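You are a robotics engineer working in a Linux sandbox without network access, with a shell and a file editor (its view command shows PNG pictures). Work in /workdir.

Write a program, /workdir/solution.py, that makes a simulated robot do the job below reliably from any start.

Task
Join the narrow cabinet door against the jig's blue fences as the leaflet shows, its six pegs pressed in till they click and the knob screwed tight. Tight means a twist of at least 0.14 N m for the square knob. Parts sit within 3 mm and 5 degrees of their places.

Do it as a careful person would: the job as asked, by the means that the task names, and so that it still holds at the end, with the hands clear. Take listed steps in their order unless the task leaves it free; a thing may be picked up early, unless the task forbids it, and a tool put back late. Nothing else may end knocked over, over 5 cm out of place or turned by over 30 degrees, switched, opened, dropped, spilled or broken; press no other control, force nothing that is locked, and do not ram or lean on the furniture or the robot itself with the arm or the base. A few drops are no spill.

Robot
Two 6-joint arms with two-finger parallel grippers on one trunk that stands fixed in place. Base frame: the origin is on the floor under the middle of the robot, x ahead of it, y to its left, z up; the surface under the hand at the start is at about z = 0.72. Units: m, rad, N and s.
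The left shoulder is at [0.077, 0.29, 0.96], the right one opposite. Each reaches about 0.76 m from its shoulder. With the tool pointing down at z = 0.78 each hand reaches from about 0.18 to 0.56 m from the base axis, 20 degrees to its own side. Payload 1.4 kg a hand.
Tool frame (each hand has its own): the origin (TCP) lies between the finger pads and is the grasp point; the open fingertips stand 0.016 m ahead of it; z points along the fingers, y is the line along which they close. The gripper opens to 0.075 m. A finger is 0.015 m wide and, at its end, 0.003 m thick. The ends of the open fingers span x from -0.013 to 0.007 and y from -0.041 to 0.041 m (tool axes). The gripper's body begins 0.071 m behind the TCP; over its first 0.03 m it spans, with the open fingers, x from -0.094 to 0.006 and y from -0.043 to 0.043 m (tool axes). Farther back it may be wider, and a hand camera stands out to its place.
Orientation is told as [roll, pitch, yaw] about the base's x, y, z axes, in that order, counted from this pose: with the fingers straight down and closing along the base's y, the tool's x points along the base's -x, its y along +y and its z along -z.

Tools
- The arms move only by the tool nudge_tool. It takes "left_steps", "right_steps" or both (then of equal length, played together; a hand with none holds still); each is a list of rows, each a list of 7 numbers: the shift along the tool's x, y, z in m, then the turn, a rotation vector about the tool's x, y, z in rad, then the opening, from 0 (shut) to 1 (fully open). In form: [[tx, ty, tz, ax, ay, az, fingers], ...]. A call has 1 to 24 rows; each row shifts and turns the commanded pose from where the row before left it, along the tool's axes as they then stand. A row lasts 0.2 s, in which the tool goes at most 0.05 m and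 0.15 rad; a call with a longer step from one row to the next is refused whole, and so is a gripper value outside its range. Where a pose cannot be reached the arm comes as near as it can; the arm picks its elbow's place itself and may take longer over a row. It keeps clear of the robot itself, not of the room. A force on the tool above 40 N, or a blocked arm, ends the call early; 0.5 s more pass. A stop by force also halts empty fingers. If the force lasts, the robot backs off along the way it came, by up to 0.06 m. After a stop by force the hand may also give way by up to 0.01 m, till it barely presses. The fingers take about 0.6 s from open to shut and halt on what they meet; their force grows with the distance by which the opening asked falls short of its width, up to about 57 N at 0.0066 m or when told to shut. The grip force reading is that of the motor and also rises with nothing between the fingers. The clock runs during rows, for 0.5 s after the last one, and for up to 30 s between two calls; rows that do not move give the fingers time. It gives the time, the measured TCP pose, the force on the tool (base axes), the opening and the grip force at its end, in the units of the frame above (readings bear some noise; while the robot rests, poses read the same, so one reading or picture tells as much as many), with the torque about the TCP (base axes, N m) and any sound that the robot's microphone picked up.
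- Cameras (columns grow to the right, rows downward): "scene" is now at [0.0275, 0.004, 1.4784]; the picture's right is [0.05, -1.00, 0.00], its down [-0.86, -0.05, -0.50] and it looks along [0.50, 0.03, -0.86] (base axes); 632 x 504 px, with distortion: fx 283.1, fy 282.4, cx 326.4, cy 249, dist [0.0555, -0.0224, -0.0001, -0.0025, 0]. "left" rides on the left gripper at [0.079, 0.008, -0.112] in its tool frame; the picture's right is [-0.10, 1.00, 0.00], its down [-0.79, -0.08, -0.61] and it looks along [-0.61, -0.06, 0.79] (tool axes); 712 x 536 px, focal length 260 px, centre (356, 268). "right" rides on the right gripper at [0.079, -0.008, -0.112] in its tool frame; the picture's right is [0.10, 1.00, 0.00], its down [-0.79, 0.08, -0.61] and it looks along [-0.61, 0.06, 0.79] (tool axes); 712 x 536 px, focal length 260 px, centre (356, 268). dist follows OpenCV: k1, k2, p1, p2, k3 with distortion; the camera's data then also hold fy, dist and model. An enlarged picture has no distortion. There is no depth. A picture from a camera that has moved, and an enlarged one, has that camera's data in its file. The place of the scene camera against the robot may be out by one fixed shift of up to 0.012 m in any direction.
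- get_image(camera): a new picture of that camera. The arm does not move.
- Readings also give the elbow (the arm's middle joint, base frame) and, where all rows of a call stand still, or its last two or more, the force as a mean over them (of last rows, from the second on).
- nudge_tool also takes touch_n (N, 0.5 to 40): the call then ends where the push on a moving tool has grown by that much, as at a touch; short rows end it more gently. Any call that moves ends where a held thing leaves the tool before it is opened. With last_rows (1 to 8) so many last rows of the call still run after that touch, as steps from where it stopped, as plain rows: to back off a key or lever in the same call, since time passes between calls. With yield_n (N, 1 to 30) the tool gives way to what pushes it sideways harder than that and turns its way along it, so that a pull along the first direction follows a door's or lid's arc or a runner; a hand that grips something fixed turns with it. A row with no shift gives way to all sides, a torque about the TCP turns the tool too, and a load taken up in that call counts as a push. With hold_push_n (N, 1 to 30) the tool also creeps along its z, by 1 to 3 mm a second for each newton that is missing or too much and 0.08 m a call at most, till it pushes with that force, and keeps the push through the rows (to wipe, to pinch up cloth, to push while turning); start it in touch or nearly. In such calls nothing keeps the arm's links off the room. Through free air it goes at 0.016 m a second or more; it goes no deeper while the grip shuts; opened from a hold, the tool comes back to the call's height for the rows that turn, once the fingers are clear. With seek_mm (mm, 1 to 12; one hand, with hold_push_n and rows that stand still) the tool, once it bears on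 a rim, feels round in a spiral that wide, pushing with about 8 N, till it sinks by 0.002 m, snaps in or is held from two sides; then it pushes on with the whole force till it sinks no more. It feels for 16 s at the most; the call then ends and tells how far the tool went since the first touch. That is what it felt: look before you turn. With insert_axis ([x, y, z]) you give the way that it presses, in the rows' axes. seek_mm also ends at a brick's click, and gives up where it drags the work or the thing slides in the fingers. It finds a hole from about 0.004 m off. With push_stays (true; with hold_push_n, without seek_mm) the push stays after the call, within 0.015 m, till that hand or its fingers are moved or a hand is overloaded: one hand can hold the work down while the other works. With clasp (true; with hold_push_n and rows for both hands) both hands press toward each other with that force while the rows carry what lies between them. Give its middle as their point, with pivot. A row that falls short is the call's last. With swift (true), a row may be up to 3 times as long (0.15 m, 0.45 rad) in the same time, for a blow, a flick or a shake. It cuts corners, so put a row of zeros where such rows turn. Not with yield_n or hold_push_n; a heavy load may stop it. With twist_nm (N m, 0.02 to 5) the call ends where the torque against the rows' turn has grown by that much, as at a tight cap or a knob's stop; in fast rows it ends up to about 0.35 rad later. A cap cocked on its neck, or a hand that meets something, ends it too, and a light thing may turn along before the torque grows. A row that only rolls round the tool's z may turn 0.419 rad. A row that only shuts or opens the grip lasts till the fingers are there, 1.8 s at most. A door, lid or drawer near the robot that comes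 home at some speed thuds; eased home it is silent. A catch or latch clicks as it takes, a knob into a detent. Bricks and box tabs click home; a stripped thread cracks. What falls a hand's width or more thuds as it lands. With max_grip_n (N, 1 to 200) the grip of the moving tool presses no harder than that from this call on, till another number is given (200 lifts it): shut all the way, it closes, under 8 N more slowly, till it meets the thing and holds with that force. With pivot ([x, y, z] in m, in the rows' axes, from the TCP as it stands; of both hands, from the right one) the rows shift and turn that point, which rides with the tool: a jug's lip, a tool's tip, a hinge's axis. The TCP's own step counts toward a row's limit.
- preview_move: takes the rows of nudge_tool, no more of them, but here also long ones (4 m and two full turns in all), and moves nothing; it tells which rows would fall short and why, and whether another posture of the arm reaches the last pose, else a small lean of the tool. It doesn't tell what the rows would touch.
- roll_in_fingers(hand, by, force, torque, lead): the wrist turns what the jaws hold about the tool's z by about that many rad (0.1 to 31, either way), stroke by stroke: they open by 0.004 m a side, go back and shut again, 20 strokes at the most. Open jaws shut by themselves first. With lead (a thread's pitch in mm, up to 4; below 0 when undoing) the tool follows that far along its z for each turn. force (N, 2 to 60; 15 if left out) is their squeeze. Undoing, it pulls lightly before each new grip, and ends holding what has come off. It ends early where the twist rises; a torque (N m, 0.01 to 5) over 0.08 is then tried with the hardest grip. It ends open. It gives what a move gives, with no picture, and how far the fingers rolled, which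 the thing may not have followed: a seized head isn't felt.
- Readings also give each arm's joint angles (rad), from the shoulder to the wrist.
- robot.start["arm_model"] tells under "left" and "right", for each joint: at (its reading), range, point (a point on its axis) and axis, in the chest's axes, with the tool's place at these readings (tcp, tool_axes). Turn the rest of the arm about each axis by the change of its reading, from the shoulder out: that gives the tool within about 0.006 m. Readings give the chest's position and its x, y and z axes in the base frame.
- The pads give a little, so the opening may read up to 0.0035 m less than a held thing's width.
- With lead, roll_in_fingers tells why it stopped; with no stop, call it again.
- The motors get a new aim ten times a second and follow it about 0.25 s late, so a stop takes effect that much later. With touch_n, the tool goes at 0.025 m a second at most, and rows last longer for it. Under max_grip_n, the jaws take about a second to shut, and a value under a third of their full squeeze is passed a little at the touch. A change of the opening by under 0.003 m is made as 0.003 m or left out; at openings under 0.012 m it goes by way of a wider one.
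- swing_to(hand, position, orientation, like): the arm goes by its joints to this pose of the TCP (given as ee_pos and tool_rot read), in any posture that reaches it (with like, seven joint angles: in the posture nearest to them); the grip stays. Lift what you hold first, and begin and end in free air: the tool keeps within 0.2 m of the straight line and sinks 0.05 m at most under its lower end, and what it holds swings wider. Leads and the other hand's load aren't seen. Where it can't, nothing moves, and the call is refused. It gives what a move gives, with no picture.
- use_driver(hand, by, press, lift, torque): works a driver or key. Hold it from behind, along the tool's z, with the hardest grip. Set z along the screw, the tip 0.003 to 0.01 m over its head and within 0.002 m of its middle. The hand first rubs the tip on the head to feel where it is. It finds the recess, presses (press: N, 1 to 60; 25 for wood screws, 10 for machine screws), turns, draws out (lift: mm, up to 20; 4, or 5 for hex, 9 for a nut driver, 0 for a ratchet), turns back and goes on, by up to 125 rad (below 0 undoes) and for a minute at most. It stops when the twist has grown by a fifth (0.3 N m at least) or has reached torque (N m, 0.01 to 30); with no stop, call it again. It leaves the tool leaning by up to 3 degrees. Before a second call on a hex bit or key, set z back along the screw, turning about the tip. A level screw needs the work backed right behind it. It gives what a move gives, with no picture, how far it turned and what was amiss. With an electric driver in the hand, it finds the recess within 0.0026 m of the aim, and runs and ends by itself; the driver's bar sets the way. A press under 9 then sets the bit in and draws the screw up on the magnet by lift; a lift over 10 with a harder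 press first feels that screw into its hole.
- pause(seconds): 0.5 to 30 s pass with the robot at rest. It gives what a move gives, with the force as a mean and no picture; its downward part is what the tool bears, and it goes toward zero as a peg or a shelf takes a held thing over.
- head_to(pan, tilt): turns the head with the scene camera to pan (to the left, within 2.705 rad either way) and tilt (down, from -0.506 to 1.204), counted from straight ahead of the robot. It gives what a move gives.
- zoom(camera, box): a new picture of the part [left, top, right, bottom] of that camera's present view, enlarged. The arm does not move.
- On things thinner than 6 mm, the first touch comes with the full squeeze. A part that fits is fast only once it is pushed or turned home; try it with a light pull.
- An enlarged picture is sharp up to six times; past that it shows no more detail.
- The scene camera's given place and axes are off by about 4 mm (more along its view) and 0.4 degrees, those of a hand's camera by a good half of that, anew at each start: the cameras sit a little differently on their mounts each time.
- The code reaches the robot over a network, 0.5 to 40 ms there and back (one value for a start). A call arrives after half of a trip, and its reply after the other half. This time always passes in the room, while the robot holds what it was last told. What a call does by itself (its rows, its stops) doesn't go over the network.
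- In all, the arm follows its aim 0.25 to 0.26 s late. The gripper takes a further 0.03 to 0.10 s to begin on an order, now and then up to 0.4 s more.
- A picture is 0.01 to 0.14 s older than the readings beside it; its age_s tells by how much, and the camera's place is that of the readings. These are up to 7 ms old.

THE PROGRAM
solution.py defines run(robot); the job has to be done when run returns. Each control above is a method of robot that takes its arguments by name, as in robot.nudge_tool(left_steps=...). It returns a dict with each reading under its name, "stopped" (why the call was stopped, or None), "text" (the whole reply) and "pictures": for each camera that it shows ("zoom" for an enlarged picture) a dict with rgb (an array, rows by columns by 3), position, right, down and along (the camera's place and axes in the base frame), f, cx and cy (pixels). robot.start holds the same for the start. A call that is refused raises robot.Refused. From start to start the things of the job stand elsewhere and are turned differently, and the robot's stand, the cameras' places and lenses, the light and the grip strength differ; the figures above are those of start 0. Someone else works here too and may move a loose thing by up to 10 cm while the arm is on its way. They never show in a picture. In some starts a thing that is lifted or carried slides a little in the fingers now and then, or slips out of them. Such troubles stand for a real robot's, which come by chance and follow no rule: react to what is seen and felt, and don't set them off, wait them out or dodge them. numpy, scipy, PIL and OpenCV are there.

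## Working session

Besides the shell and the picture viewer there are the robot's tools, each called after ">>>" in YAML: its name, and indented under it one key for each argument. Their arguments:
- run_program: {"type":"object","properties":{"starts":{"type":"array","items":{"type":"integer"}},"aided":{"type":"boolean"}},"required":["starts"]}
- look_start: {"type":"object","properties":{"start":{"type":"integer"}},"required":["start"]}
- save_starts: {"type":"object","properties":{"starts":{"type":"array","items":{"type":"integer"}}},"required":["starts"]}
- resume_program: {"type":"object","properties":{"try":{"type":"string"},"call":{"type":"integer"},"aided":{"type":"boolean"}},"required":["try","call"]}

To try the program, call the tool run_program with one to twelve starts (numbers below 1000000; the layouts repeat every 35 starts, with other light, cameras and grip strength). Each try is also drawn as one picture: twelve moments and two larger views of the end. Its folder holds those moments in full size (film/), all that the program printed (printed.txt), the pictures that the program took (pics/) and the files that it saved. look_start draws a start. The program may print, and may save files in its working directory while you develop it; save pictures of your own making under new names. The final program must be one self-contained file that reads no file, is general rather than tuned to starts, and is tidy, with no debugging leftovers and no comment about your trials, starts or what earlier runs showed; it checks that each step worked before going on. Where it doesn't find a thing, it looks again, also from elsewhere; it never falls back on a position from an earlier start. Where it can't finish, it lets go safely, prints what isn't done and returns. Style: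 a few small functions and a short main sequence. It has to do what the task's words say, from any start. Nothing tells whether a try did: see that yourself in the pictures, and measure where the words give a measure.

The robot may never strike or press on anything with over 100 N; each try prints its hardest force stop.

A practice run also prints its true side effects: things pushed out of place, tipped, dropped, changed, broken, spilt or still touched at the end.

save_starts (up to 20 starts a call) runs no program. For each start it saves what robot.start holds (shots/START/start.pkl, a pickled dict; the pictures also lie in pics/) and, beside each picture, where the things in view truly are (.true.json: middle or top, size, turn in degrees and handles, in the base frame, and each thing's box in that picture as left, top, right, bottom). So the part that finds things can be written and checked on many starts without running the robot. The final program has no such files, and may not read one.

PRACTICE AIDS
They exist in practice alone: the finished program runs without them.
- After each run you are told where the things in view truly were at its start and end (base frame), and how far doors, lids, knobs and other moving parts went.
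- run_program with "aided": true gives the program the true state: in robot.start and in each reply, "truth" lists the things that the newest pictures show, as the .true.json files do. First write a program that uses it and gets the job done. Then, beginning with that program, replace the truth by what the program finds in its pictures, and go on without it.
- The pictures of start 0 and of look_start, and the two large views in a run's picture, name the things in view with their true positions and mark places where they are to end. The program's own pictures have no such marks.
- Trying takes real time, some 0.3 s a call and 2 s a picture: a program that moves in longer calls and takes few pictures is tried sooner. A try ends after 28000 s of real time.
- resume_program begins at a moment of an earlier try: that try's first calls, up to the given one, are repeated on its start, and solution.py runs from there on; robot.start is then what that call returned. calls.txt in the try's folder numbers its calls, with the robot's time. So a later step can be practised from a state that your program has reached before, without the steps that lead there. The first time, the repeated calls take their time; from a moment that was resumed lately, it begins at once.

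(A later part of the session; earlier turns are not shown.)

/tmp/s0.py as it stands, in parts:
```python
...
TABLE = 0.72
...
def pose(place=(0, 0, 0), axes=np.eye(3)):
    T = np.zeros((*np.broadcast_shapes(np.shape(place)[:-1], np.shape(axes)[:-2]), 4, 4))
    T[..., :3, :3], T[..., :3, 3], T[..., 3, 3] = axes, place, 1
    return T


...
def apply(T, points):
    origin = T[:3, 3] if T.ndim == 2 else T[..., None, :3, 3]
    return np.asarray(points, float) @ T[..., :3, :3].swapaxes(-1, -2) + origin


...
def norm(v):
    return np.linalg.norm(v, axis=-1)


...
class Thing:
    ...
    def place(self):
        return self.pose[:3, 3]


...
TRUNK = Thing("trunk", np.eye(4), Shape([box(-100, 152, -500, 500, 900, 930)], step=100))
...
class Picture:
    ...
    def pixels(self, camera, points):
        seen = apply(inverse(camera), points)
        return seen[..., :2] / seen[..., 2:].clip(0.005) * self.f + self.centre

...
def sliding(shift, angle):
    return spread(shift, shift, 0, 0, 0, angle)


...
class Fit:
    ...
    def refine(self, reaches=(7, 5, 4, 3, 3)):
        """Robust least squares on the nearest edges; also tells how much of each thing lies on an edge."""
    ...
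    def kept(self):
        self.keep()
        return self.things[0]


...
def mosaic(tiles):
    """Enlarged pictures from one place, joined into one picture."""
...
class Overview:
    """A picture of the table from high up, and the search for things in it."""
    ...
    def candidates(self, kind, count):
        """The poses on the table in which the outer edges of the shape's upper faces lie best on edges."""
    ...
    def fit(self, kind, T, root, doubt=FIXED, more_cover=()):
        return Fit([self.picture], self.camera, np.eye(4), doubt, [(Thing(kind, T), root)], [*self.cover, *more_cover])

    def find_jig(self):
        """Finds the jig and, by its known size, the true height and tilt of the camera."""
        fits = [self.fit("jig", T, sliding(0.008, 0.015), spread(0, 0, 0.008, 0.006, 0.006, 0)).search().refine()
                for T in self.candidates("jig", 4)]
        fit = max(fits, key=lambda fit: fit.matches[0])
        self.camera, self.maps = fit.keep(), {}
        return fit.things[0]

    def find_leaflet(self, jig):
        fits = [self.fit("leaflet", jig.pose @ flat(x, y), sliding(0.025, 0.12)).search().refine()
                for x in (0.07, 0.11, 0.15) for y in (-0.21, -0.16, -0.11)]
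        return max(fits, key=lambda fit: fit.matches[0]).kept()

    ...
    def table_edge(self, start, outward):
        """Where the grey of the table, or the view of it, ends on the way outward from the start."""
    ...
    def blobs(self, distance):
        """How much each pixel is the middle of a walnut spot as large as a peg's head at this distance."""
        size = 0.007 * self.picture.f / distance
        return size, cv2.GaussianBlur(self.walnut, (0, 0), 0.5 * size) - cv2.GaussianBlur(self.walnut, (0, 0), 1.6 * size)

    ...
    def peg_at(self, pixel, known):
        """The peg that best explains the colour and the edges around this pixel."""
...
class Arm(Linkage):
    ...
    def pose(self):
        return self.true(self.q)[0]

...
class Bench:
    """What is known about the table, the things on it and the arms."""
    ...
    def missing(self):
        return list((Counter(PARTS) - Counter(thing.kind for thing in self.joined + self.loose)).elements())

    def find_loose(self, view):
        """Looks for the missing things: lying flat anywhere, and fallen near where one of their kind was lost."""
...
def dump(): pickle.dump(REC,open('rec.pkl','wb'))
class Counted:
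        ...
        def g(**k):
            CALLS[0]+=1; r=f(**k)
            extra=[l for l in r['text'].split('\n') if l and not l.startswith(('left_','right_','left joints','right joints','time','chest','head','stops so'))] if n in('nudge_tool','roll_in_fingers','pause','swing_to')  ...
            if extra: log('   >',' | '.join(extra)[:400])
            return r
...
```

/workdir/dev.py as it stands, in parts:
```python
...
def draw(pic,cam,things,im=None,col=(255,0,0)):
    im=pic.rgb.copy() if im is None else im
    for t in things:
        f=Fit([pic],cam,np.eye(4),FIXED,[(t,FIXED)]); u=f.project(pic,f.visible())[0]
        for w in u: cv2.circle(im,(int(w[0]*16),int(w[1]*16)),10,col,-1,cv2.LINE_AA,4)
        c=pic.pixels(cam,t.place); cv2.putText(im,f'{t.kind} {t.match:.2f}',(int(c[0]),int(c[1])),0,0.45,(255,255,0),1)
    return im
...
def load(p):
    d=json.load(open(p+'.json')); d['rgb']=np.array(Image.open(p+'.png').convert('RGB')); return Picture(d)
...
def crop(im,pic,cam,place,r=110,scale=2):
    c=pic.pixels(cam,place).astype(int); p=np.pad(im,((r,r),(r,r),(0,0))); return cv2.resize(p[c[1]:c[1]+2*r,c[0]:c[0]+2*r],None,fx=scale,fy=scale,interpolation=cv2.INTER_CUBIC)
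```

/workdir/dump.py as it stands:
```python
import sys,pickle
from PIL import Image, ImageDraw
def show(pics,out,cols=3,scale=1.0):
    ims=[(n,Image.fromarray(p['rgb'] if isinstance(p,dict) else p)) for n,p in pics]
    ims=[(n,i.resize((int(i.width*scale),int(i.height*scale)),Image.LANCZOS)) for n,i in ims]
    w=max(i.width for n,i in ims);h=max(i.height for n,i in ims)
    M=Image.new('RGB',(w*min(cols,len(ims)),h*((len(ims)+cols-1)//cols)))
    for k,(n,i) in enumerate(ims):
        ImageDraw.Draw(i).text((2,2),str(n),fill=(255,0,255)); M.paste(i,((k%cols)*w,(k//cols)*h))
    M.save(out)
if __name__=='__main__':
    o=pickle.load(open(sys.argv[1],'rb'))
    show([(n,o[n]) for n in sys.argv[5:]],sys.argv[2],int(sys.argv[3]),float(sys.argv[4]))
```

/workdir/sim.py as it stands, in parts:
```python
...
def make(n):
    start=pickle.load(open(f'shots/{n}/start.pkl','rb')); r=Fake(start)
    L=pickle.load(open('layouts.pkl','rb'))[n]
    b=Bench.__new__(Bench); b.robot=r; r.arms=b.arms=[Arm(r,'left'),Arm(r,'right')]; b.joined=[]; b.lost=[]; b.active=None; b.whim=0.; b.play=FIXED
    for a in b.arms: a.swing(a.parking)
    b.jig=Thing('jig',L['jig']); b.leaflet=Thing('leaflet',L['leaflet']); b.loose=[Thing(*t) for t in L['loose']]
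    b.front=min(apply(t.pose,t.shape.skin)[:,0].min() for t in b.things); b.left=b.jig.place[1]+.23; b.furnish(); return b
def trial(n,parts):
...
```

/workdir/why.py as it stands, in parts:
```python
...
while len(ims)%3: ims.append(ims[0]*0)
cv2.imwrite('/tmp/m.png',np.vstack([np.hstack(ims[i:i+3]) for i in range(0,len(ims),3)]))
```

>>> run_program:
  starts: [24,25,26,27,28,29,30,31,32,33,34]

```text
start 24: the program ran to its end; ended at 5 s after 10 calls; force stops 0; side effects: none; picture: runs/043_start24/film.png
truly, at the start (base frame, m): door stile middle [0.411, 0.11, 0.729], turned -90.0 degrees; door stile middle [0.334, 0.13, 0.729], turned 88.0 degrees; door rail middle [0.448, 0.331, 0.729], turned 79.0 degrees; door rail middle [0.331, 0.364, 0.729], turned -76.0 degrees; knob rail middle [0.517, 0.428, 0.735], turned -41.0 degrees; raised panel middle [0.41, -0.35, 0.729], turned 7.0 degrees; raised panel middle [0.41, -0.142, 0.729], turned -105.0 degrees; walnut peg middle [0.493, -0.15, 0.727], turned -133.0 degrees; walnut peg middle [0.51, -0.195, 0.727], turned 13.0 degrees; walnut peg middle [0.434, -0.268, 0.727], turned -113.0 degrees; walnut peg middle [0.511, -0.099, 0.727], turned -35.0 degrees; walnut peg middle [0.516, -0.239, 0.727], turned 87.0 degrees; square knob middle [0.742, 0.409, 0.732], turned -40.0 degrees; peg holder middle [0.585, -0.207, 0.729], turned -92.0 degrees
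truly, at the end (base frame, m): door stile middle [0.411, 0.11, 0.729], turned -90.0 degrees; door stile middle [0.334, 0.13, 0.729], turned 88.0 degrees; door rail middle [0.448, 0.331, 0.729], turned 79.0 degrees; door rail middle [0.331, 0.364, 0.729], turned -76.0 degrees; knob rail middle [0.517, 0.428, 0.735], turned -41.0 degrees; raised panel middle [0.41, -0.35, 0.729], turned 7.0 degrees; raised panel middle [0.41, -0.142, 0.729], turned -105.0 degrees; walnut peg middle [0.493, -0.15, 0.727], turned -133.0 degrees; walnut peg middle [0.51, -0.195, 0.727], turned 13.0 degrees; walnut peg middle [0.434, -0.268, 0.727], turned -113.0 degrees; walnut peg middle [0.511, -0.099, 0.727], turned -35.0 degrees; walnut peg middle [0.516, -0.239, 0.727], turned 87.0 degrees; walnut peg middle [0.678, -0.308, 0.727], turned 32.0 degrees; square knob middle [0.742, 0.409, 0.732], turned -40.0 degrees

start 25: the program ran to its end; ended at 5 s after 10 calls; force stops 0; side effects: none; picture: runs/043_start25/film.png
truly, at the start (base frame, m): door stile middle [0.415, 0.134, 0.729], turned -93.0 degrees; door stile middle [0.345, 0.159, 0.729], turned 91.0 degrees; door rail middle [0.381, 0.495, 0.729], turned 121.0 degrees; door rail middle [0.384, 0.389, 0.729], turned 144.0 degrees; knob rail middle [0.629, 0.449, 0.735], turned 138.0 degrees; raised panel middle [0.355, -0.169, 0.729], turned -112.0 degrees; raised panel middle [0.447, -0.125, 0.729], turned -90.0 degrees; walnut peg middle [0.547, -0.067, 0.727], turned 106.0 degrees; walnut peg middle [0.556, -0.164, 0.737], turned -91.0 degrees; walnut peg middle [0.511, -0.109, 0.727], turned -140.0 degrees; walnut peg middle [0.675, -0.102, 0.727], turned 98.0 degrees; walnut peg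 middle [0.606, -0.165, 0.737], turned -91.0 degrees; walnut peg middle [0.729, -0.25, 0.727], turned -132.0 degrees; square knob middle [0.723, 0.337, 0.732], turned 108.0 degrees; peg holder middle [0.581, -0.165, 0.729], turned -91.0 degrees
truly, at the end (base frame, m): door stile middle [0.415, 0.134, 0.729], turned -93.0 degrees; door stile middle [0.345, 0.159, 0.729], turned 91.0 degrees; door rail middle [0.381, 0.495, 0.729], turned 121.0 degrees; door rail middle [0.384, 0.389, 0.729], turned 144.0 degrees; knob rail middle [0.629, 0.449, 0.735], turned 138.0 degrees; raised panel middle [0.355, -0.169, 0.729], turned -112.0 degrees; raised panel middle [0.447, -0.125, 0.729], turned -90.0 degrees; walnut peg middle [0.547, -0.067, 0.727], turned 106.0 degrees; walnut peg middle [0.556, -0.164, 0.737], turned -91.0 degrees; walnut peg middle [0.511, -0.109, 0.727], turned -140.0 degrees; walnut peg middle [0.606, -0.165, 0.737], turned -91.0 degrees; walnut peg middle [0.729, -0.25, 0.727], turned -132.0 degrees; square knob middle [0.723, 0.337, 0.732], turned 108.0 degrees

start 26: the program ran to its end; ended at 5 s after 10 calls; force stops 0; side effects: none; picture: runs/043_start26/film.png
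truly, at the start (base frame, m): door stile middle [0.408, -0.008, 0.729], turned -91.0 degrees; door stile middle [0.329, 0.0, 0.729], turned 91.0 degrees; door rail middle [0.427, 0.294, 0.729], turned 103.0 degrees; door rail middle [0.401, 0.228, 0.729], turned -90.0 degrees; knob rail middle [0.541, 0.317, 0.735], turned -104.0 degrees; raised panel middle [0.351, -0.273, 0.729], turned -89.0 degrees; raised panel middle [0.455, -0.365, 0.729], turned -177.0 degrees; walnut peg middle [0.513, -0.183, 0.727], turned 108.0 degrees; walnut peg middle [0.501, -0.291, 0.727], turned 118.0 degrees; walnut peg middle [0.423, -0.265, 0.727], turned -7.0 degrees; walnut peg middle [0.657, -0.216, 0.727], turned -102.0 degrees; walnut peg middle [0.6, -0.28, 0.737], turned -90.0 degrees; walnut peg middle [0.548, -0.403, 0.727], turned 144.0 degrees; square knob middle [0.583, 0.247, 0.732], turned -173.0 degrees; peg holder middle [0.575, -0.28, 0.729], turned -90.0 degrees
truly, at the end (base frame, m): door stile middle [0.408, -0.008, 0.729], turned -91.0 degrees; door stile middle [0.329, 0.0, 0.729], turned 91.0 degrees; door rail middle [0.427, 0.294, 0.729], turned 103.0 degrees; door rail middle [0.401, 0.228, 0.729], turned -90.0 degrees; knob rail middle [0.541, 0.317, 0.735], turned -104.0 degrees; raised panel middle [0.351, -0.273, 0.729], turned -89.0 degrees; raised panel middle [0.455, -0.365, 0.729], turned -177.0 degrees; walnut peg middle [0.513, -0.183, 0.727], turned 108.0 degrees; walnut peg middle [0.501, -0.291, 0.727], turned 118.0 degrees; walnut peg middle [0.423, -0.265, 0.727], turned -7.0 degrees; walnut peg middle [0.657, -0.216, 0.727], turned -102.0 degrees; walnut peg middle [0.6, -0.28, 0.737], turned -90.0 degrees; walnut peg middle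 [0.548, -0.403, 0.727], turned 144.0 degrees; square knob middle [0.583, 0.247, 0.732], turned -173.0 degrees

start 27: the program ran to its end; ended at 5 s after 10 calls; force stops 0; side effects: none; picture: runs/043_start27/film.png
truly, at the start (base frame, m): door stile middle [0.311, -0.04, 0.729], turned -90.0 degrees; door stile middle [0.235, -0.06, 0.729], turned 87.0 degrees; door rail middle [0.314, 0.272, 0.729], turned -110.0 degrees; door rail middle [0.275, 0.174, 0.729], turned 76.0 degrees; knob rail middle [0.567, 0.253, 0.735], turned 77.0 degrees; raised panel middle [0.481, -0.508, 0.729], turned 133.0 degrees; raised panel middle [0.322, -0.438, 0.729], turned 153.0 degrees; walnut peg middle [0.302, -0.302, 0.727], turned -132.0 degrees; walnut peg middle [0.45, -0.33, 0.737], turned -90.0 degrees; walnut peg middle [0.45, -0.376, 0.737], turned -90.0 degrees; walnut peg middle [0.563, -0.269, 0.727], turned -149.0 degrees; walnut peg middle [0.574, -0.226, 0.727], turned -49.0 degrees; walnut peg middle [0.562, -0.375, 0.727], turned -97.0 degrees; square knob middle [0.42, 0.193, 0.732], turned -147.0 degrees; peg holder middle [0.475, -0.33, 0.729], turned -90.0 degrees
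truly, at the end (base frame, m): door stile middle [0.311, -0.04, 0.729], turned -90.0 degrees; door stile middle [0.235, -0.06, 0.729], turned 87.0 degrees; door rail middle [0.314, 0.272, 0.729], turned -110.0 degrees; door rail middle [0.275, 0.174, 0.729], turned 76.0 degrees; knob rail middle [0.567, 0.253, 0.735], turned 77.0 degrees; raised panel middle [0.481, -0.508, 0.729], turned 133.0 degrees; raised panel middle [0.322, -0.438, 0.729], turned 153.0 degrees; walnut peg middle [0.302, -0.302, 0.727], turned -132.0 degrees; walnut peg middle [0.45, -0.33, 0.737], turned -90.0 degrees; walnut peg middle [0.45, -0.376, 0.737], turned -90.0 degrees; walnut peg middle [0.563, -0.269, 0.727], turned -149.0 degrees; walnut peg middle [0.574, -0.226, 0.727], turned -49.0 degrees; walnut peg middle [0.562, -0.375, 0.727], turned -97.0 degrees; square knob middle [0.42, 0.193, 0.732], turned -147.0 degrees; small teal t-shirt middle [0.437, -0.761, 0.746], its own corners (two of the hem, then the upper outer ends) [[0.455, -0.769, 0.721], [0.421, -0.71, 0.721], [0.399, -0.674, 0.725], [0.503, -0.834, 0.721]], the middle of its top edge [0.437, -0.646, 0.721], 24% lying open

start 28: the program ran to its end; ended at 5 s after 10 calls; force stops 0; side effects: none; picture: runs/043_start28/film.png
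truly, at the start (base frame, m): door stile middle [0.427, 0.185, 0.729], turned -1.0 degrees; door stile middle [0.339, -0.081, 0.729], turned 85.0 degrees; door rail middle [0.299, 0.3, 0.729], turned -83.0 degrees; door rail middle [0.446, 0.32, 0.729], turned 93.0 degrees; knob rail middle [0.455, 0.252, 0.735], turned -90.0 degrees; raised panel middle [0.397, -0.452, 0.729], turned 112.0 degrees; raised panel middle [0.298, -0.324, 0.729], turned -93.0 degrees; walnut peg middle [0.621, -0.174, 0.727], turned 91.0 degrees; walnut peg middle [0.45, -0.306, 0.727], turned 104.0 degrees; walnut peg middle [0.382, -0.355, 0.727], turned 135.0 degrees; walnut peg middle [0.629, -0.256, 0.727], turned -94.0 degrees; walnut peg middle [0.653, -0.365, 0.727], turned 17.0 degrees; walnut peg middle [0.64, -0.422, 0.727], turned -150.0 degrees; square knob middle [0.611, 0.277, 0.732], turned -176.0 degrees; peg holder middle [0.525, -0.33, 0.729], turned -90.0 degrees
truly, at the end (base frame, m): door stile middle [0.427, 0.185, 0.729], turned -1.0 degrees; door stile middle [0.339, -0.081, 0.729], turned 85.0 degrees; door rail middle [0.299, 0.3, 0.729], turned -83.0 degrees; door rail middle [0.446, 0.32, 0.729], turned 93.0 degrees; knob rail middle [0.455, 0.252, 0.735], turned -90.0 degrees; raised panel middle [0.397, -0.452, 0.729], turned 112.0 degrees; raised panel middle [0.298, -0.324, 0.729], turned -93.0 degrees; walnut peg middle [0.621, -0.174, 0.727], turned 91.0 degrees; walnut peg middle [0.45, -0.306, 0.727], turned 104.0 degrees; walnut peg middle [0.382, -0.355, 0.727], turned 135.0 degrees; walnut peg middle [0.629, -0.256, 0.727], turned -94.0 degrees; walnut peg middle [0.653, -0.365, 0.727], turned 17.0 degrees; walnut peg middle [0.64, -0.422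, 0.727], turned -150.0 degrees; square knob middle [0.611, 0.277, 0.732], turned -176.0 degrees

start 29: the program ran to its end; ended at 5 s after 10 calls; force stops 0; side effects: none; picture: runs/043_start29/film.png
truly, at the start (base frame, m): door stile middle [0.301, 0.033, 0.729], turned -89.0 degrees; door stile middle [0.218, 0.109, 0.729], turned -84.0 degrees; door rail middle [0.446, 0.441, 0.729], turned 84.0 degrees; door rail middle [0.275, 0.41, 0.729], turned -134.0 degrees; knob rail middle [0.413, 0.376, 0.735], turned -93.0 degrees; raised panel middle [0.258, -0.302, 0.729], turned 85.0 degrees; raised panel middle [0.341, -0.218, 0.729], turned 95.0 degrees; walnut peg middle [0.432, -0.093, 0.727], turned 35.0 degrees; walnut peg middle [0.451, -0.191, 0.737], turned -89.0 degrees; walnut peg middle [0.43, -0.283, 0.727], turned 163.0 degrees; walnut peg middle [0.666, -0.071, 0.727], turned -17.0 degrees; walnut peg middle [0.501, -0.19, 0.737], turned -89.0 degrees; walnut peg middle [0.627, -0.224, 0.727], turned -2.0 degrees; square knob middle [0.501, 0.359, 0.732], turned 93.0 degrees; peg holder middle [0.476, -0.19, 0.729], turned -89.0 degrees; leaflet middle [0.694, 0.2, 0.853], turned -84.0 degrees
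truly, at the end (base frame, m): door stile middle [0.301, 0.033, 0.729], turned -89.0 degrees; door stile middle [0.218, 0.109, 0.729], turned -84.0 degrees; door rail middle [0.446, 0.441, 0.729], turned 84.0 degrees; door rail middle [0.275, 0.41, 0.729], turned -134.0 degrees; knob rail middle [0.413, 0.376, 0.735], turned -93.0 degrees; raised panel middle [0.258, -0.302, 0.729], turned 85.0 degrees; raised panel middle [0.341, -0.218, 0.729], turned 95.0 degrees; walnut peg middle [0.432, -0.093, 0.727], turned 35.0 degrees; walnut peg middle [0.451, -0.191, 0.737], turned -89.0 degrees; walnut peg middle [0.43, -0.283, 0.727], turned 163.0 degrees; walnut peg middle [0.666, -0.071, 0.727], turned -17.0 degrees; walnut peg middle [0.501, -0.19, 0.737], turned -89.0 degrees; walnut peg middle [0.627, -0.224, 0.727], turned -2.0 degrees; square knob middle [0.501, 0.359, 0.732], turned 93.0 degrees; small teal t-shirt middle [0.437, -0.611, 0.746], its own corners (two of the hem, then the upper outer ends) [[0.455, -0.619, 0.721], [0.421, -0.56, 0.721], [0.399, -0.524, 0.725], [0.503, -0.684, 0.721]], the middle of its top edge [0.437, -0.496, 0.721], 24% lying open

start 30: the program ran to its end; ended at 4 s after 10 calls; force stops 0; side effects: none; picture: runs/043_start30/film.png
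truly, at the start (base frame, m): door stile middle [0.361, 0.06, 0.729], turned -90.0 degrees; door stile middle [0.285, 0.067, 0.729], turned 85.0 degrees; door rail middle [0.356, 0.354, 0.729], turned 164.0 degrees; door rail middle [0.574, 0.398, 0.729], turned 51.0 degrees; knob rail middle [0.449, 0.346, 0.735], turned -85.0 degrees; raised panel middle [0.29, -0.168, 0.729], turned -165.0 degrees; raised panel middle [0.374, -0.295, 0.729], turned 96.0 degrees; walnut peg middle [0.383, -0.149, 0.727], turned 145.0 degrees; walnut peg middle [0.515, -0.223, 0.737], turned -88.0 degrees; walnut peg middle [0.438, -0.248, 0.727], turned 8.0 degrees; walnut peg middle [0.563, -0.175, 0.737], turned -88.0 degrees; walnut peg middle [0.689, -0.277, 0.727], turned 34.0 degrees; walnut peg middle [0.643, -0.204, 0.727], turned -105.0 degrees; square knob middle [0.606, 0.296, 0.732], turned -167.0 degrees; small teal t-shirt middle [0.487, -0.661, 0.746], its own corners (two of the hem, then the upper outer ends) [[0.505, -0.669, 0.721], [0.471, -0.61, 0.721], [0.449, -0.574, 0.725], [0.553, -0.734, 0.721]], the middle of its top edge [0.487, -0.546, 0.721], 24% lying open
truly, at the end (base frame, m): door stile middle [0.361, 0.06, 0.729], turned -90.0 degrees; door stile middle [0.285, 0.067, 0.729], turned 85.0 degrees; door rail middle [0.356, 0.354, 0.729], turned 164.0 degrees; door rail middle [0.574, 0.398, 0.729], turned 51.0 degrees; knob rail middle [0.449, 0.346, 0.735], turned -85.0 degrees; raised panel middle [0.29, -0.168, 0.729], turned -165.0 degrees; raised panel middle [0.374, -0.295, 0.729], turned 96.0 degrees; walnut peg middle [0.383, -0.149, 0.727], turned 145.0 degrees; walnut peg middle [0.515, -0.223, 0.737], turned -88.0 degrees; walnut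 peg middle [0.438, -0.248, 0.727], turned 8.0 degrees; walnut peg middle [0.563, -0.175, 0.737], turned -88.0 degrees; walnut peg middle [0.689, -0.277, 0.727], turned 34.0 degrees; walnut peg middle [0.643, -0.204, 0.727], turned -105.0 degrees; square knob middle [0.606, 0.296, 0.732], turned -167.0 degrees; small teal t-shirt middle [0.487, -0.661, 0.746], its own corners (two of the hem, then the upper outer ends) [[0.505, -0.669, 0.721], [0.471, -0.61, 0.721], [0.449, -0.574, 0.725], [0.553, -0.734, 0.721]], the middle of its top edge [0.487, -0.546, 0.721], 24% lying open

start 31: the program ran to its end; ended at 4 s after 10 calls; force stops 0; side effects: none; picture: runs/043_start31/film.png
truly, at the start (base frame, m): door stile middle [0.314, 0.132, 0.729], turned -90.0 degrees; door stile middle [0.234, 0.125, 0.729], turned 90.0 degrees; door rail middle [0.329, 0.447, 0.729], turned 87.0 degrees; door rail middle [0.329, 0.375, 0.729], turned 108.0 degrees; knob rail middle [0.486, 0.394, 0.735], turned 179.0 degrees; raised panel middle [0.241, -0.191, 0.729], turned -83.0 degrees; raised panel middle [0.337, -0.161, 0.729], turned -91.0 degrees; walnut peg middle [0.58, -0.091, 0.727], turned 163.0 degrees; walnut peg middle [0.395, -0.164, 0.727], turned 149.0 degrees; walnut peg middle [0.485, -0.304, 0.727], turned -77.0 degrees; walnut peg middle [0.555, -0.142, 0.727], turned -114.0 degrees; walnut peg middle [0.643, -0.197, 0.727], turned 9.0 degrees; walnut peg middle [0.578, -0.205, 0.727], turned -140.0 degrees; square knob middle [0.599, 0.415, 0.732], turned -163.0 degrees; peg holder middle [0.475, -0.18, 0.729], turned -90.0 degrees
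truly, at the end (base frame, m): door stile middle [0.314, 0.132, 0.729], turned -90.0 degrees; door stile middle [0.234, 0.125, 0.729], turned 90.0 degrees; door rail middle [0.329, 0.447, 0.729], turned 87.0 degrees; door rail middle [0.329, 0.375, 0.729], turned 108.0 degrees; knob rail middle [0.486, 0.394, 0.735], turned 179.0 degrees; raised panel middle [0.241, -0.191, 0.729], turned -83.0 degrees; raised panel middle [0.337, -0.161, 0.729], turned -91.0 degrees; walnut peg middle [0.58, -0.091, 0.727], turned 163.0 degrees; walnut peg middle [0.395, -0.164, 0.727], turned 149.0 degrees; walnut peg middle [0.485, -0.304, 0.727], turned -77.0 degrees; walnut peg middle [0.555, -0.142, 0.727], turned -114.0 degrees; walnut peg middle [0.643, -0.197, 0.727], turned 9.0 degrees; walnut peg middle [0.578, -0.205, 0.727], turned -140.0 degrees; square knob middle [0.599, 0.415, 0.732], turned -163.0 degrees; small teal t-shirt middle [0.437, -0.611, 0.746], its own corners (two of the hem, then the upper outer ends) [[0.455, -0.619, 0.721], [0.421, -0.56, 0.721], [0.399, -0.524, 0.725], [0.503, -0.684, 0.721]], the middle of its top edge [0.437, -0.496, 0.721], 24% lying open

start 32: the program ran to its end; ended at 5 s after 10 calls; force stops 0; side effects: none; picture: runs/043_start32/film.png
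truly, at the start (base frame, m): door stile middle [0.312, 0.018, 0.729], turned -90.0 degrees; door stile middle [0.234, 0.038, 0.729], turned 95.0 degrees; door rail middle [0.249, 0.325, 0.729], turned 109.0 degrees; door rail middle [0.455, 0.309, 0.729], turned 136.0 degrees; knob rail middle [0.63, 0.329, 0.735], turned 16.0 degrees; raised panel middle [0.274, -0.221, 0.729], turned 149.0 degrees; raised panel middle [0.351, -0.354, 0.729], turned -93.0 degrees; walnut peg middle [0.409, -0.183, 0.727], turned 53.0 degrees; walnut peg middle [0.462, -0.211, 0.727], turned 55.0 degrees; walnut peg middle [0.514, -0.374, 0.737], turned -68.0 degrees; walnut peg middle [0.462, -0.183, 0.727], turned 174.0 degrees; walnut peg middle [0.514, -0.216, 0.727], turned 69.0 degrees; walnut peg middle [0.56, -0.356, 0.737], turned -68.0 degrees; square knob middle [0.534, 0.264, 0.732], turned -103.0 degrees; peg holder middle [0.52, -0.322, 0.729], turned -68.0 degrees; leaflet middle [0.74, 0.004, 0.853], turned -87.0 degrees
truly, at the end (base frame, m): door stile middle [0.312, 0.018, 0.729], turned -90.0 degrees; door stile middle [0.234, 0.038, 0.729], turned 95.0 degrees; door rail middle [0.249, 0.325, 0.729], turned 109.0 degrees; door rail middle [0.455, 0.309, 0.729], turned 136.0 degrees; knob rail middle [0.63, 0.329, 0.735], turned 16.0 degrees; raised panel middle [0.274, -0.221, 0.729], turned 149.0 degrees; raised panel middle [0.351, -0.354, 0.729], turned -93.0 degrees; walnut peg middle [0.409, -0.183, 0.727], turned 53.0 degrees; walnut peg middle [0.462, -0.211, 0.727], turned 55.0 degrees; walnut peg middle [0.514, -0.374, 0.737], turned -68.0 degrees; walnut peg middle [0.462, -0.183, 0.727], turned 174.0 degrees; walnut peg middle [0.514, -0.216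, 0.727], turned 69.0 degrees; walnut peg middle [0.56, -0.356, 0.737], turned -68.0 degrees; square knob middle [0.534, 0.264, 0.732], turned -103.0 degrees; small teal t-shirt middle [0.437, -0.711, 0.746], its own corners (two of the hem, then the upper outer ends) [[0.455, -0.719, 0.721], [0.421, -0.66, 0.721], [0.399, -0.624, 0.725], [0.503, -0.784, 0.721]], the middle of its top edge [0.437, -0.596, 0.721], 24% lying open

start 33: the program ran to its end; ended at 4 s after 10 calls; force stops 0; side effects: none; picture: runs/043_start33/film.png
truly, at the start (base frame, m): door stile middle [0.416, 0.028, 0.729], turned -93.0 degrees; door stile middle [0.321, 0.036, 0.729], turned 90.0 degrees; door rail middle [0.48, 0.308, 0.729], turned -94.0 degrees; door rail middle [0.359, 0.29, 0.729], turned -91.0 degrees; knob rail middle [0.609, 0.287, 0.735], turned 43.0 degrees; raised panel middle [0.343, -0.351, 0.729], turned -138.0 degrees; raised panel middle [0.376, -0.216, 0.729], turned -74.0 degrees; walnut peg middle [0.465, -0.219, 0.727], turned -103.0 degrees; walnut peg middle [0.451, -0.279, 0.727], turned -139.0 degrees; walnut peg middle [0.738, -0.321, 0.727], turned 169.0 degrees; square knob middle [0.704, 0.354, 0.732], turned -41.0 degrees
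truly, at the end (base frame, m): door stile middle [0.416, 0.028, 0.729], turned -93.0 degrees; door stile middle [0.321, 0.036, 0.729], turned 90.0 degrees; door rail middle [0.48, 0.308, 0.729], turned -94.0 degrees; door rail middle [0.359, 0.29, 0.729], turned -91.0 degrees; knob rail middle [0.609, 0.287, 0.735], turned 43.0 degrees; raised panel middle [0.343, -0.351, 0.729], turned -138.0 degrees; raised panel middle [0.376, -0.216, 0.729], turned -74.0 degrees; walnut peg middle [0.465, -0.219, 0.727], turned -103.0 degrees; walnut peg middle [0.55, -0.28, 0.737], turned -90.0 degrees; walnut peg middle [0.451, -0.279, 0.727], turned -139.0 degrees; walnut peg middle [0.738, -0.321, 0.727], turned 169.0 degrees; square knob middle [0.704, 0.354, 0.732], turned -41.0 degrees

start 34: the program ran to its end; ended at 4 s after 10 calls; force stops 0; side effects: none; picture: runs/043_start34/film.png
truly, at the start (base frame, m): door stile middle [0.411, 0.06, 0.729], turned -90.0 degrees; door stile middle [0.326, 0.049, 0.729], turned 91.0 degrees; door rail middle [0.319, 0.29, 0.729], turned 6.0 degrees; door rail middle [0.42, 0.39, 0.729], turned -51.0 degrees; knob rail middle [0.458, 0.285, 0.735], turned -68.0 degrees; raised panel middle [0.334, -0.262, 0.729], turned 104.0 degrees; raised panel middle [0.444, -0.201, 0.729], turned 94.0 degrees; walnut peg middle [0.505, -0.193, 0.727], turned 10.0 degrees; walnut peg middle [0.379, -0.155, 0.727], turned -149.0 degrees; walnut peg middle [0.622, -0.341, 0.727], turned -131.0 degrees; walnut peg middle [0.75, -0.194, 0.727], turned -11.0 degrees; walnut peg middle [0.657, -0.211, 0.727], turned 49.0 degrees; walnut peg middle [0.476, -0.291, 0.727], turned -119.0 degrees; square knob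 middle [0.511, 0.435, 0.732], turned 25.0 degrees; small teal t-shirt middle [0.537, -0.661, 0.746], its own corners (two of the hem, then the upper outer ends) [[0.555, -0.669, 0.721], [0.521, -0.61, 0.721], [0.499, -0.574, 0.725], [0.603, -0.734, 0.721]], the middle of its top edge [0.537, -0.546, 0.721], 24% lying open
truly, at the end (base frame, m): door stile middle [0.411, 0.06, 0.729], turned -90.0 degrees; door stile middle [0.326, 0.049, 0.729], turned 91.0 degrees; door rail middle [0.319, 0.29, 0.729], turned 6.0 degrees; door rail middle [0.42, 0.39, 0.729], turned -51.0 degrees; knob rail middle [0.458, 0.285, 0.735], turned -68.0 degrees; raised panel middle [0.334, -0.262, 0.729], turned 104.0 degrees; raised panel middle [0.444, -0.201, 0.729], turned 94.0 degrees; walnut peg middle [0.505, -0.193, 0.727], turned 10.0 degrees; walnut peg middle [0.379, -0.155, 0.727], turned -149.0 degrees; walnut peg middle [0.622, -0.341, 0.727], turned -131.0 degrees; walnut peg middle [0.75, -0.194, 0.727], turned -11.0 degrees; walnut peg middle [0.657, -0.211, 0.727], turned 49.0 degrees; walnut peg middle [0.476, -0.291, 0.727], turned -119.0 degrees; square knob middle [0.511, 0.435, 0.732], turned 25.0 degrees
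```

```bash
cd /workdir
cat > mk_real.py <<'EOF'
"""layouts from head mosaics"""
from dev import *
L={}; ims=[]
def load_found(f):
    d=pickle.load(open(f,'rb')); T=d['camera']
    return d,Picture(dict(rgb=cv2.imdecode(d['png'],1),f=d['f'],cx=d['centre'][0],cy=d['centre'][1],position=T[:3,3],right=T[:3,0],down=T[:3,1],along=T[:3,2]))
if __name__=='__main__':
  for st in range(35):
    b=Bench.__new__(Bench); b.arms=[]; b.joined=[]; b.lost=[]; b.loose=[]
    if st<12:
        o=pickle.load(open(f'runs/004_start{st}/out.pkl','rb'))
        pic=mosaic([r['pictures']['zoom'] for r in o[1:]]); ov=Overview(pic,pic.told,[TRUNK]); b.jig=ov.find_jig(); b.leaflet=ov.find_leaflet(b.jig); cam=ov.camera
        b.find_loose(Overview(pic,cam,[TRUNK,b.leaflet]))
    else:
        d,pic=load_found(glob.glob(f'runs/04[23]_start{st}/found001.pkl')[0]); cam=d['camera']
        b.jig,b.leaflet,b.loose=Thing('jig',d['jig']),Thing('leaflet',d['leaflet']),[Thing(*t) for t in d['loose']]
    ov=Overview(pic,cam,[TRUNK]); left=ov.table_edge(apply(b.jig.pose,(-.05,.05,0)),(0,1,0))[1]
    L[st]=dict(jig=b.jig.pose,leaflet=b.leaflet.pose,loose=[(t.kind,t.pose) for t in b.loose],left=left,png=cv2.imencode('.jpg',pic.rgb,[1,95])[1],f=pic.f,centre=pic.centre,camera=cam)
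    print(st,b.missing() or '','%.3f'%(left-b.jig.place[1]),end=' ; ')
  pickle.dump(L,open('layouts.pkl','wb'))
EOF
python mk_real.py; sed -i "s/b.left=b.jig.place\[1\]+.23/b.left=L['left']/" sim.py
cat > t_v.py <<'EOF'
from dev import *
L=pickle.load(open('layouts.pkl','rb')); ims=[]
for st in eval(sys.argv[1]):
    d=L[st]; T=d['camera']; pic=Picture(dict(rgb=cv2.imdecode(d['png'],1),f=d['f'],cx=d['centre'][0],cy=d['centre'][1],position=T[:3,3],right=T[:3,0],down=T[:3,1],along=T[:3,2]))
    row=[]
    for k,P in d['loose']:
        if k=='peg':
            im=crop(pic.rgb,pic,T,P[:3,3],20,2).copy(); c=pic.pixels(T,P[:3,3]).astype(int)
            u=(pic.pixels(T,apply(P,[(0,0,0),(0,0,-.017)]))-c+20)*2+.5
            cv2.line(im,*[tuple(int(x*16) for x in v) for v in u],(0,255,0),1,cv2.LINE_AA,4); row.append(im)
    while len(row)<6: row.append(row[0]*0)
    cv2.putText(row[0],str(st),(2,12),0,.45,(255,255,0)); ims.append(np.hstack(row+[row[0][:,:8]*0]))
while len(ims)%3: ims.append(ims[0]*0)
cv2.imwrite('/tmp/m.png',np.vstack([np.hstack(ims[i:i+3]) for i in range(0,len(ims),3)])[...,::-1])
EOF
python t_v.py "range(35)"
```

```text
0  0.232 ; 1  0.232 ; 2  0.232 ; 3  0.232 ; 4  0.232 ; 5  0.232 ; 6  0.232 ; 7  0.232 ; 8  0.232 ; 9  0.232 ; 10  0.232 ; 11 ['stile'] 0.235 ; 12 ['panel'] 0.232 ; 13  0.234 ; 14  0.232 ; 15  0.232 ; 16  0.232 ; 17  0.232 ; 18  0.232 ; 19 ['panel', 'peg'] 0.232 ; 20  0.232 ; 21  0.232 ; 22  0.234 ; 23  0.232 ; 24  0.232 ; 25  0.232 ; 26  0.234 ; 27  0.232 ; 28  0.234 ; 29  0.232 ; 30  0.234 ; 31  0.234 ; 32  0.232 ; 33  0.234 ; 34  0.232 ; 
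```

View /tmp/m.png

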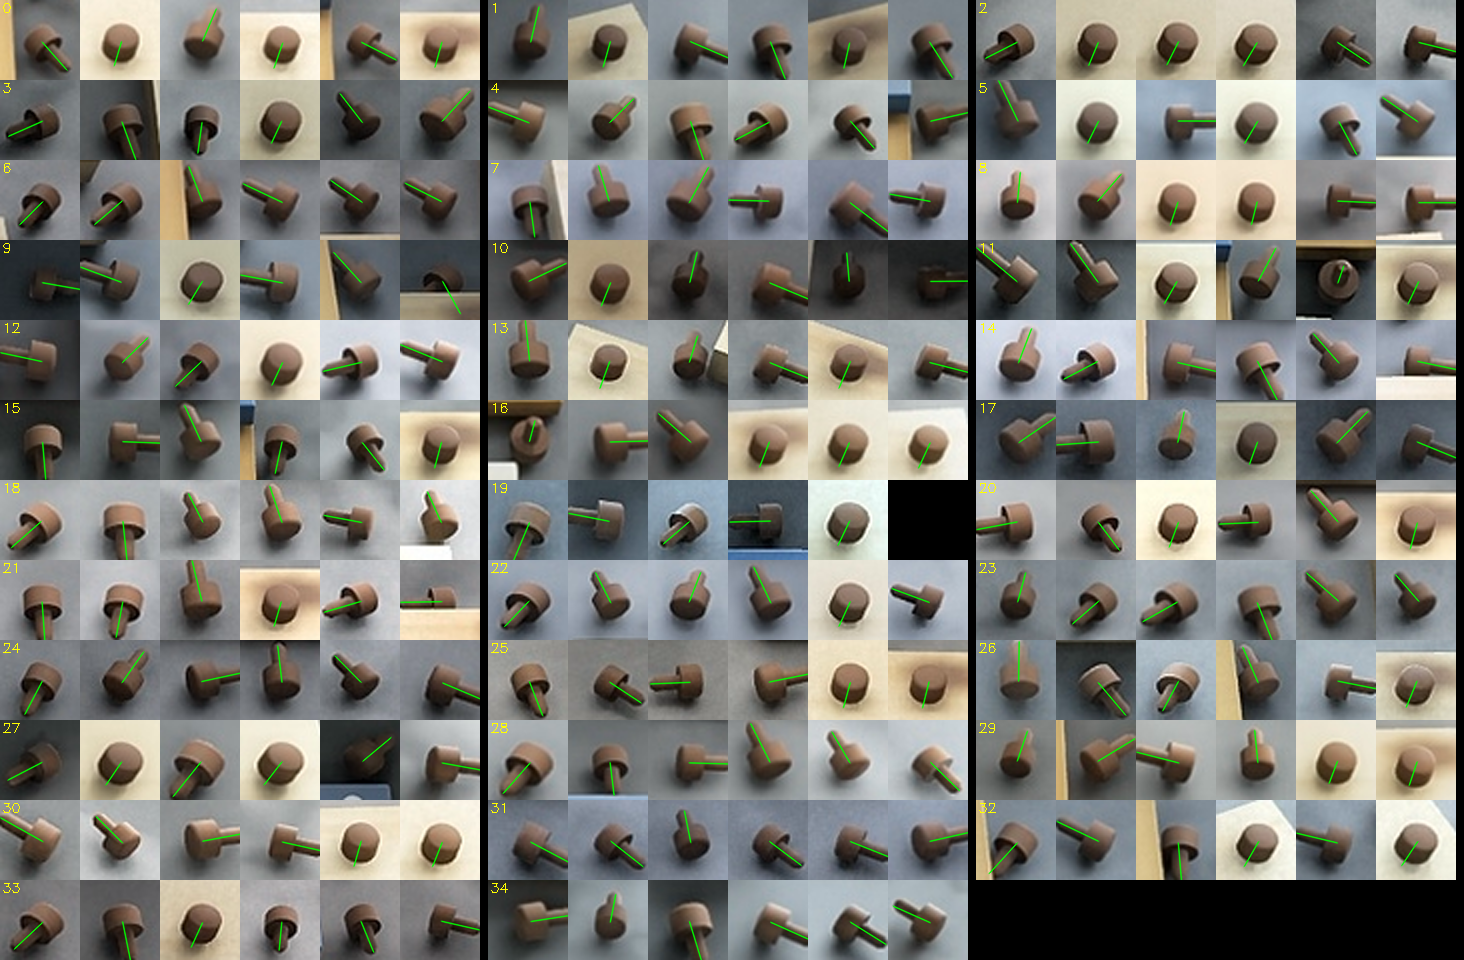

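```bash
cd /workdir; cat > t_v2.py <<'EOF'
from dev import *
from mk_real import load_found
ims=[]
for st,ps in [(12,[(.332,-.376),(.29,-.198)]),(19,[(.347,-.307),(.533,-.416),(.516,-.263),(.565,-.217)])]:
    d,pic=load_found(glob.glob(f'runs/04[23]_start{st}/found001.pkl')[0]); cam=d['camera']
    ov=Overview(pic,cam,[TRUNK,Thing('leaflet',d['leaflet'])]); jig=Thing('jig',d['jig'])
    opts=[ov.fit('panel',T,sliding(.002,.002/.06)).refine().kept() for T in ov.candidates('panel',10)]
    print(st,[(t.place[:2].round(2),round(float(t.match),2)) for t in opts])
    im=draw(pic,cam,[t for t in opts if min(norm(t.place[:2]-p) for p in ps[:2])<.02])
    ims+=[crop(im,pic,cam,np.r_[p,.73],110,2) for p in ps]
    if st==19:
        known=[jig]+[Thing(*t) for t in d['loose'] if t[0]!='peg']; size,bl=ov.blobs(cam[2,3]-TABLE)
        for p in ps[2:]:
            px=pic.pixels(cam,np.r_[p,.743]); g=ov.peg_at(px,known); print(bl[int(px[1]),int(px[0])],g.match,g.pose[2])
cv2.imwrite('/tmp/m.png',np.vstack([np.hstack(ims[:3]),np.hstack(ims[3:])])[...,::-1])
EOF
python t_v2.py
```

```text
12 [(array([ 0.28, -0.2 ]), 0.69), (array([ 0.33, -0.37]), 0.47), (array([ 0.47, -0.19]), 0.31), (array([ 0.3 , -0.05]), 0.19), (array([0.33, 0.51]), 0.43), (array([0.29, 0.51]), 0.35), (array([0.36, 0.51]), 0.38), (array([0.27, 0.5 ]), 0.43), (array([0.31, 0.18]), 0.32), (array([0.23, 0.51]), 0.3)]
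19 [(array([ 0.34, -0.31]), 0.68), (array([ 0.52, -0.42]), 0.43), (array([0.36, 0.5 ]), 0.43), (array([0.38, 0.5 ]), 0.38), (array([0.31, 0.5 ]), 0.39), (array([ 0.53, -0.18]), 0.27), (array([0.34, 0.5 ]), 0.42), (array([ 0.36, -0.09]), 0.26), (array([0.32, 0.28]), 0.22), (array([0.26, 0.5 ]), 0.32)]
0.10697852 0.42116718938795183 [1.   0.   0.   0.74]
0.29237434 0.6419673049703558 [0.   0.   1.   0.74]
```

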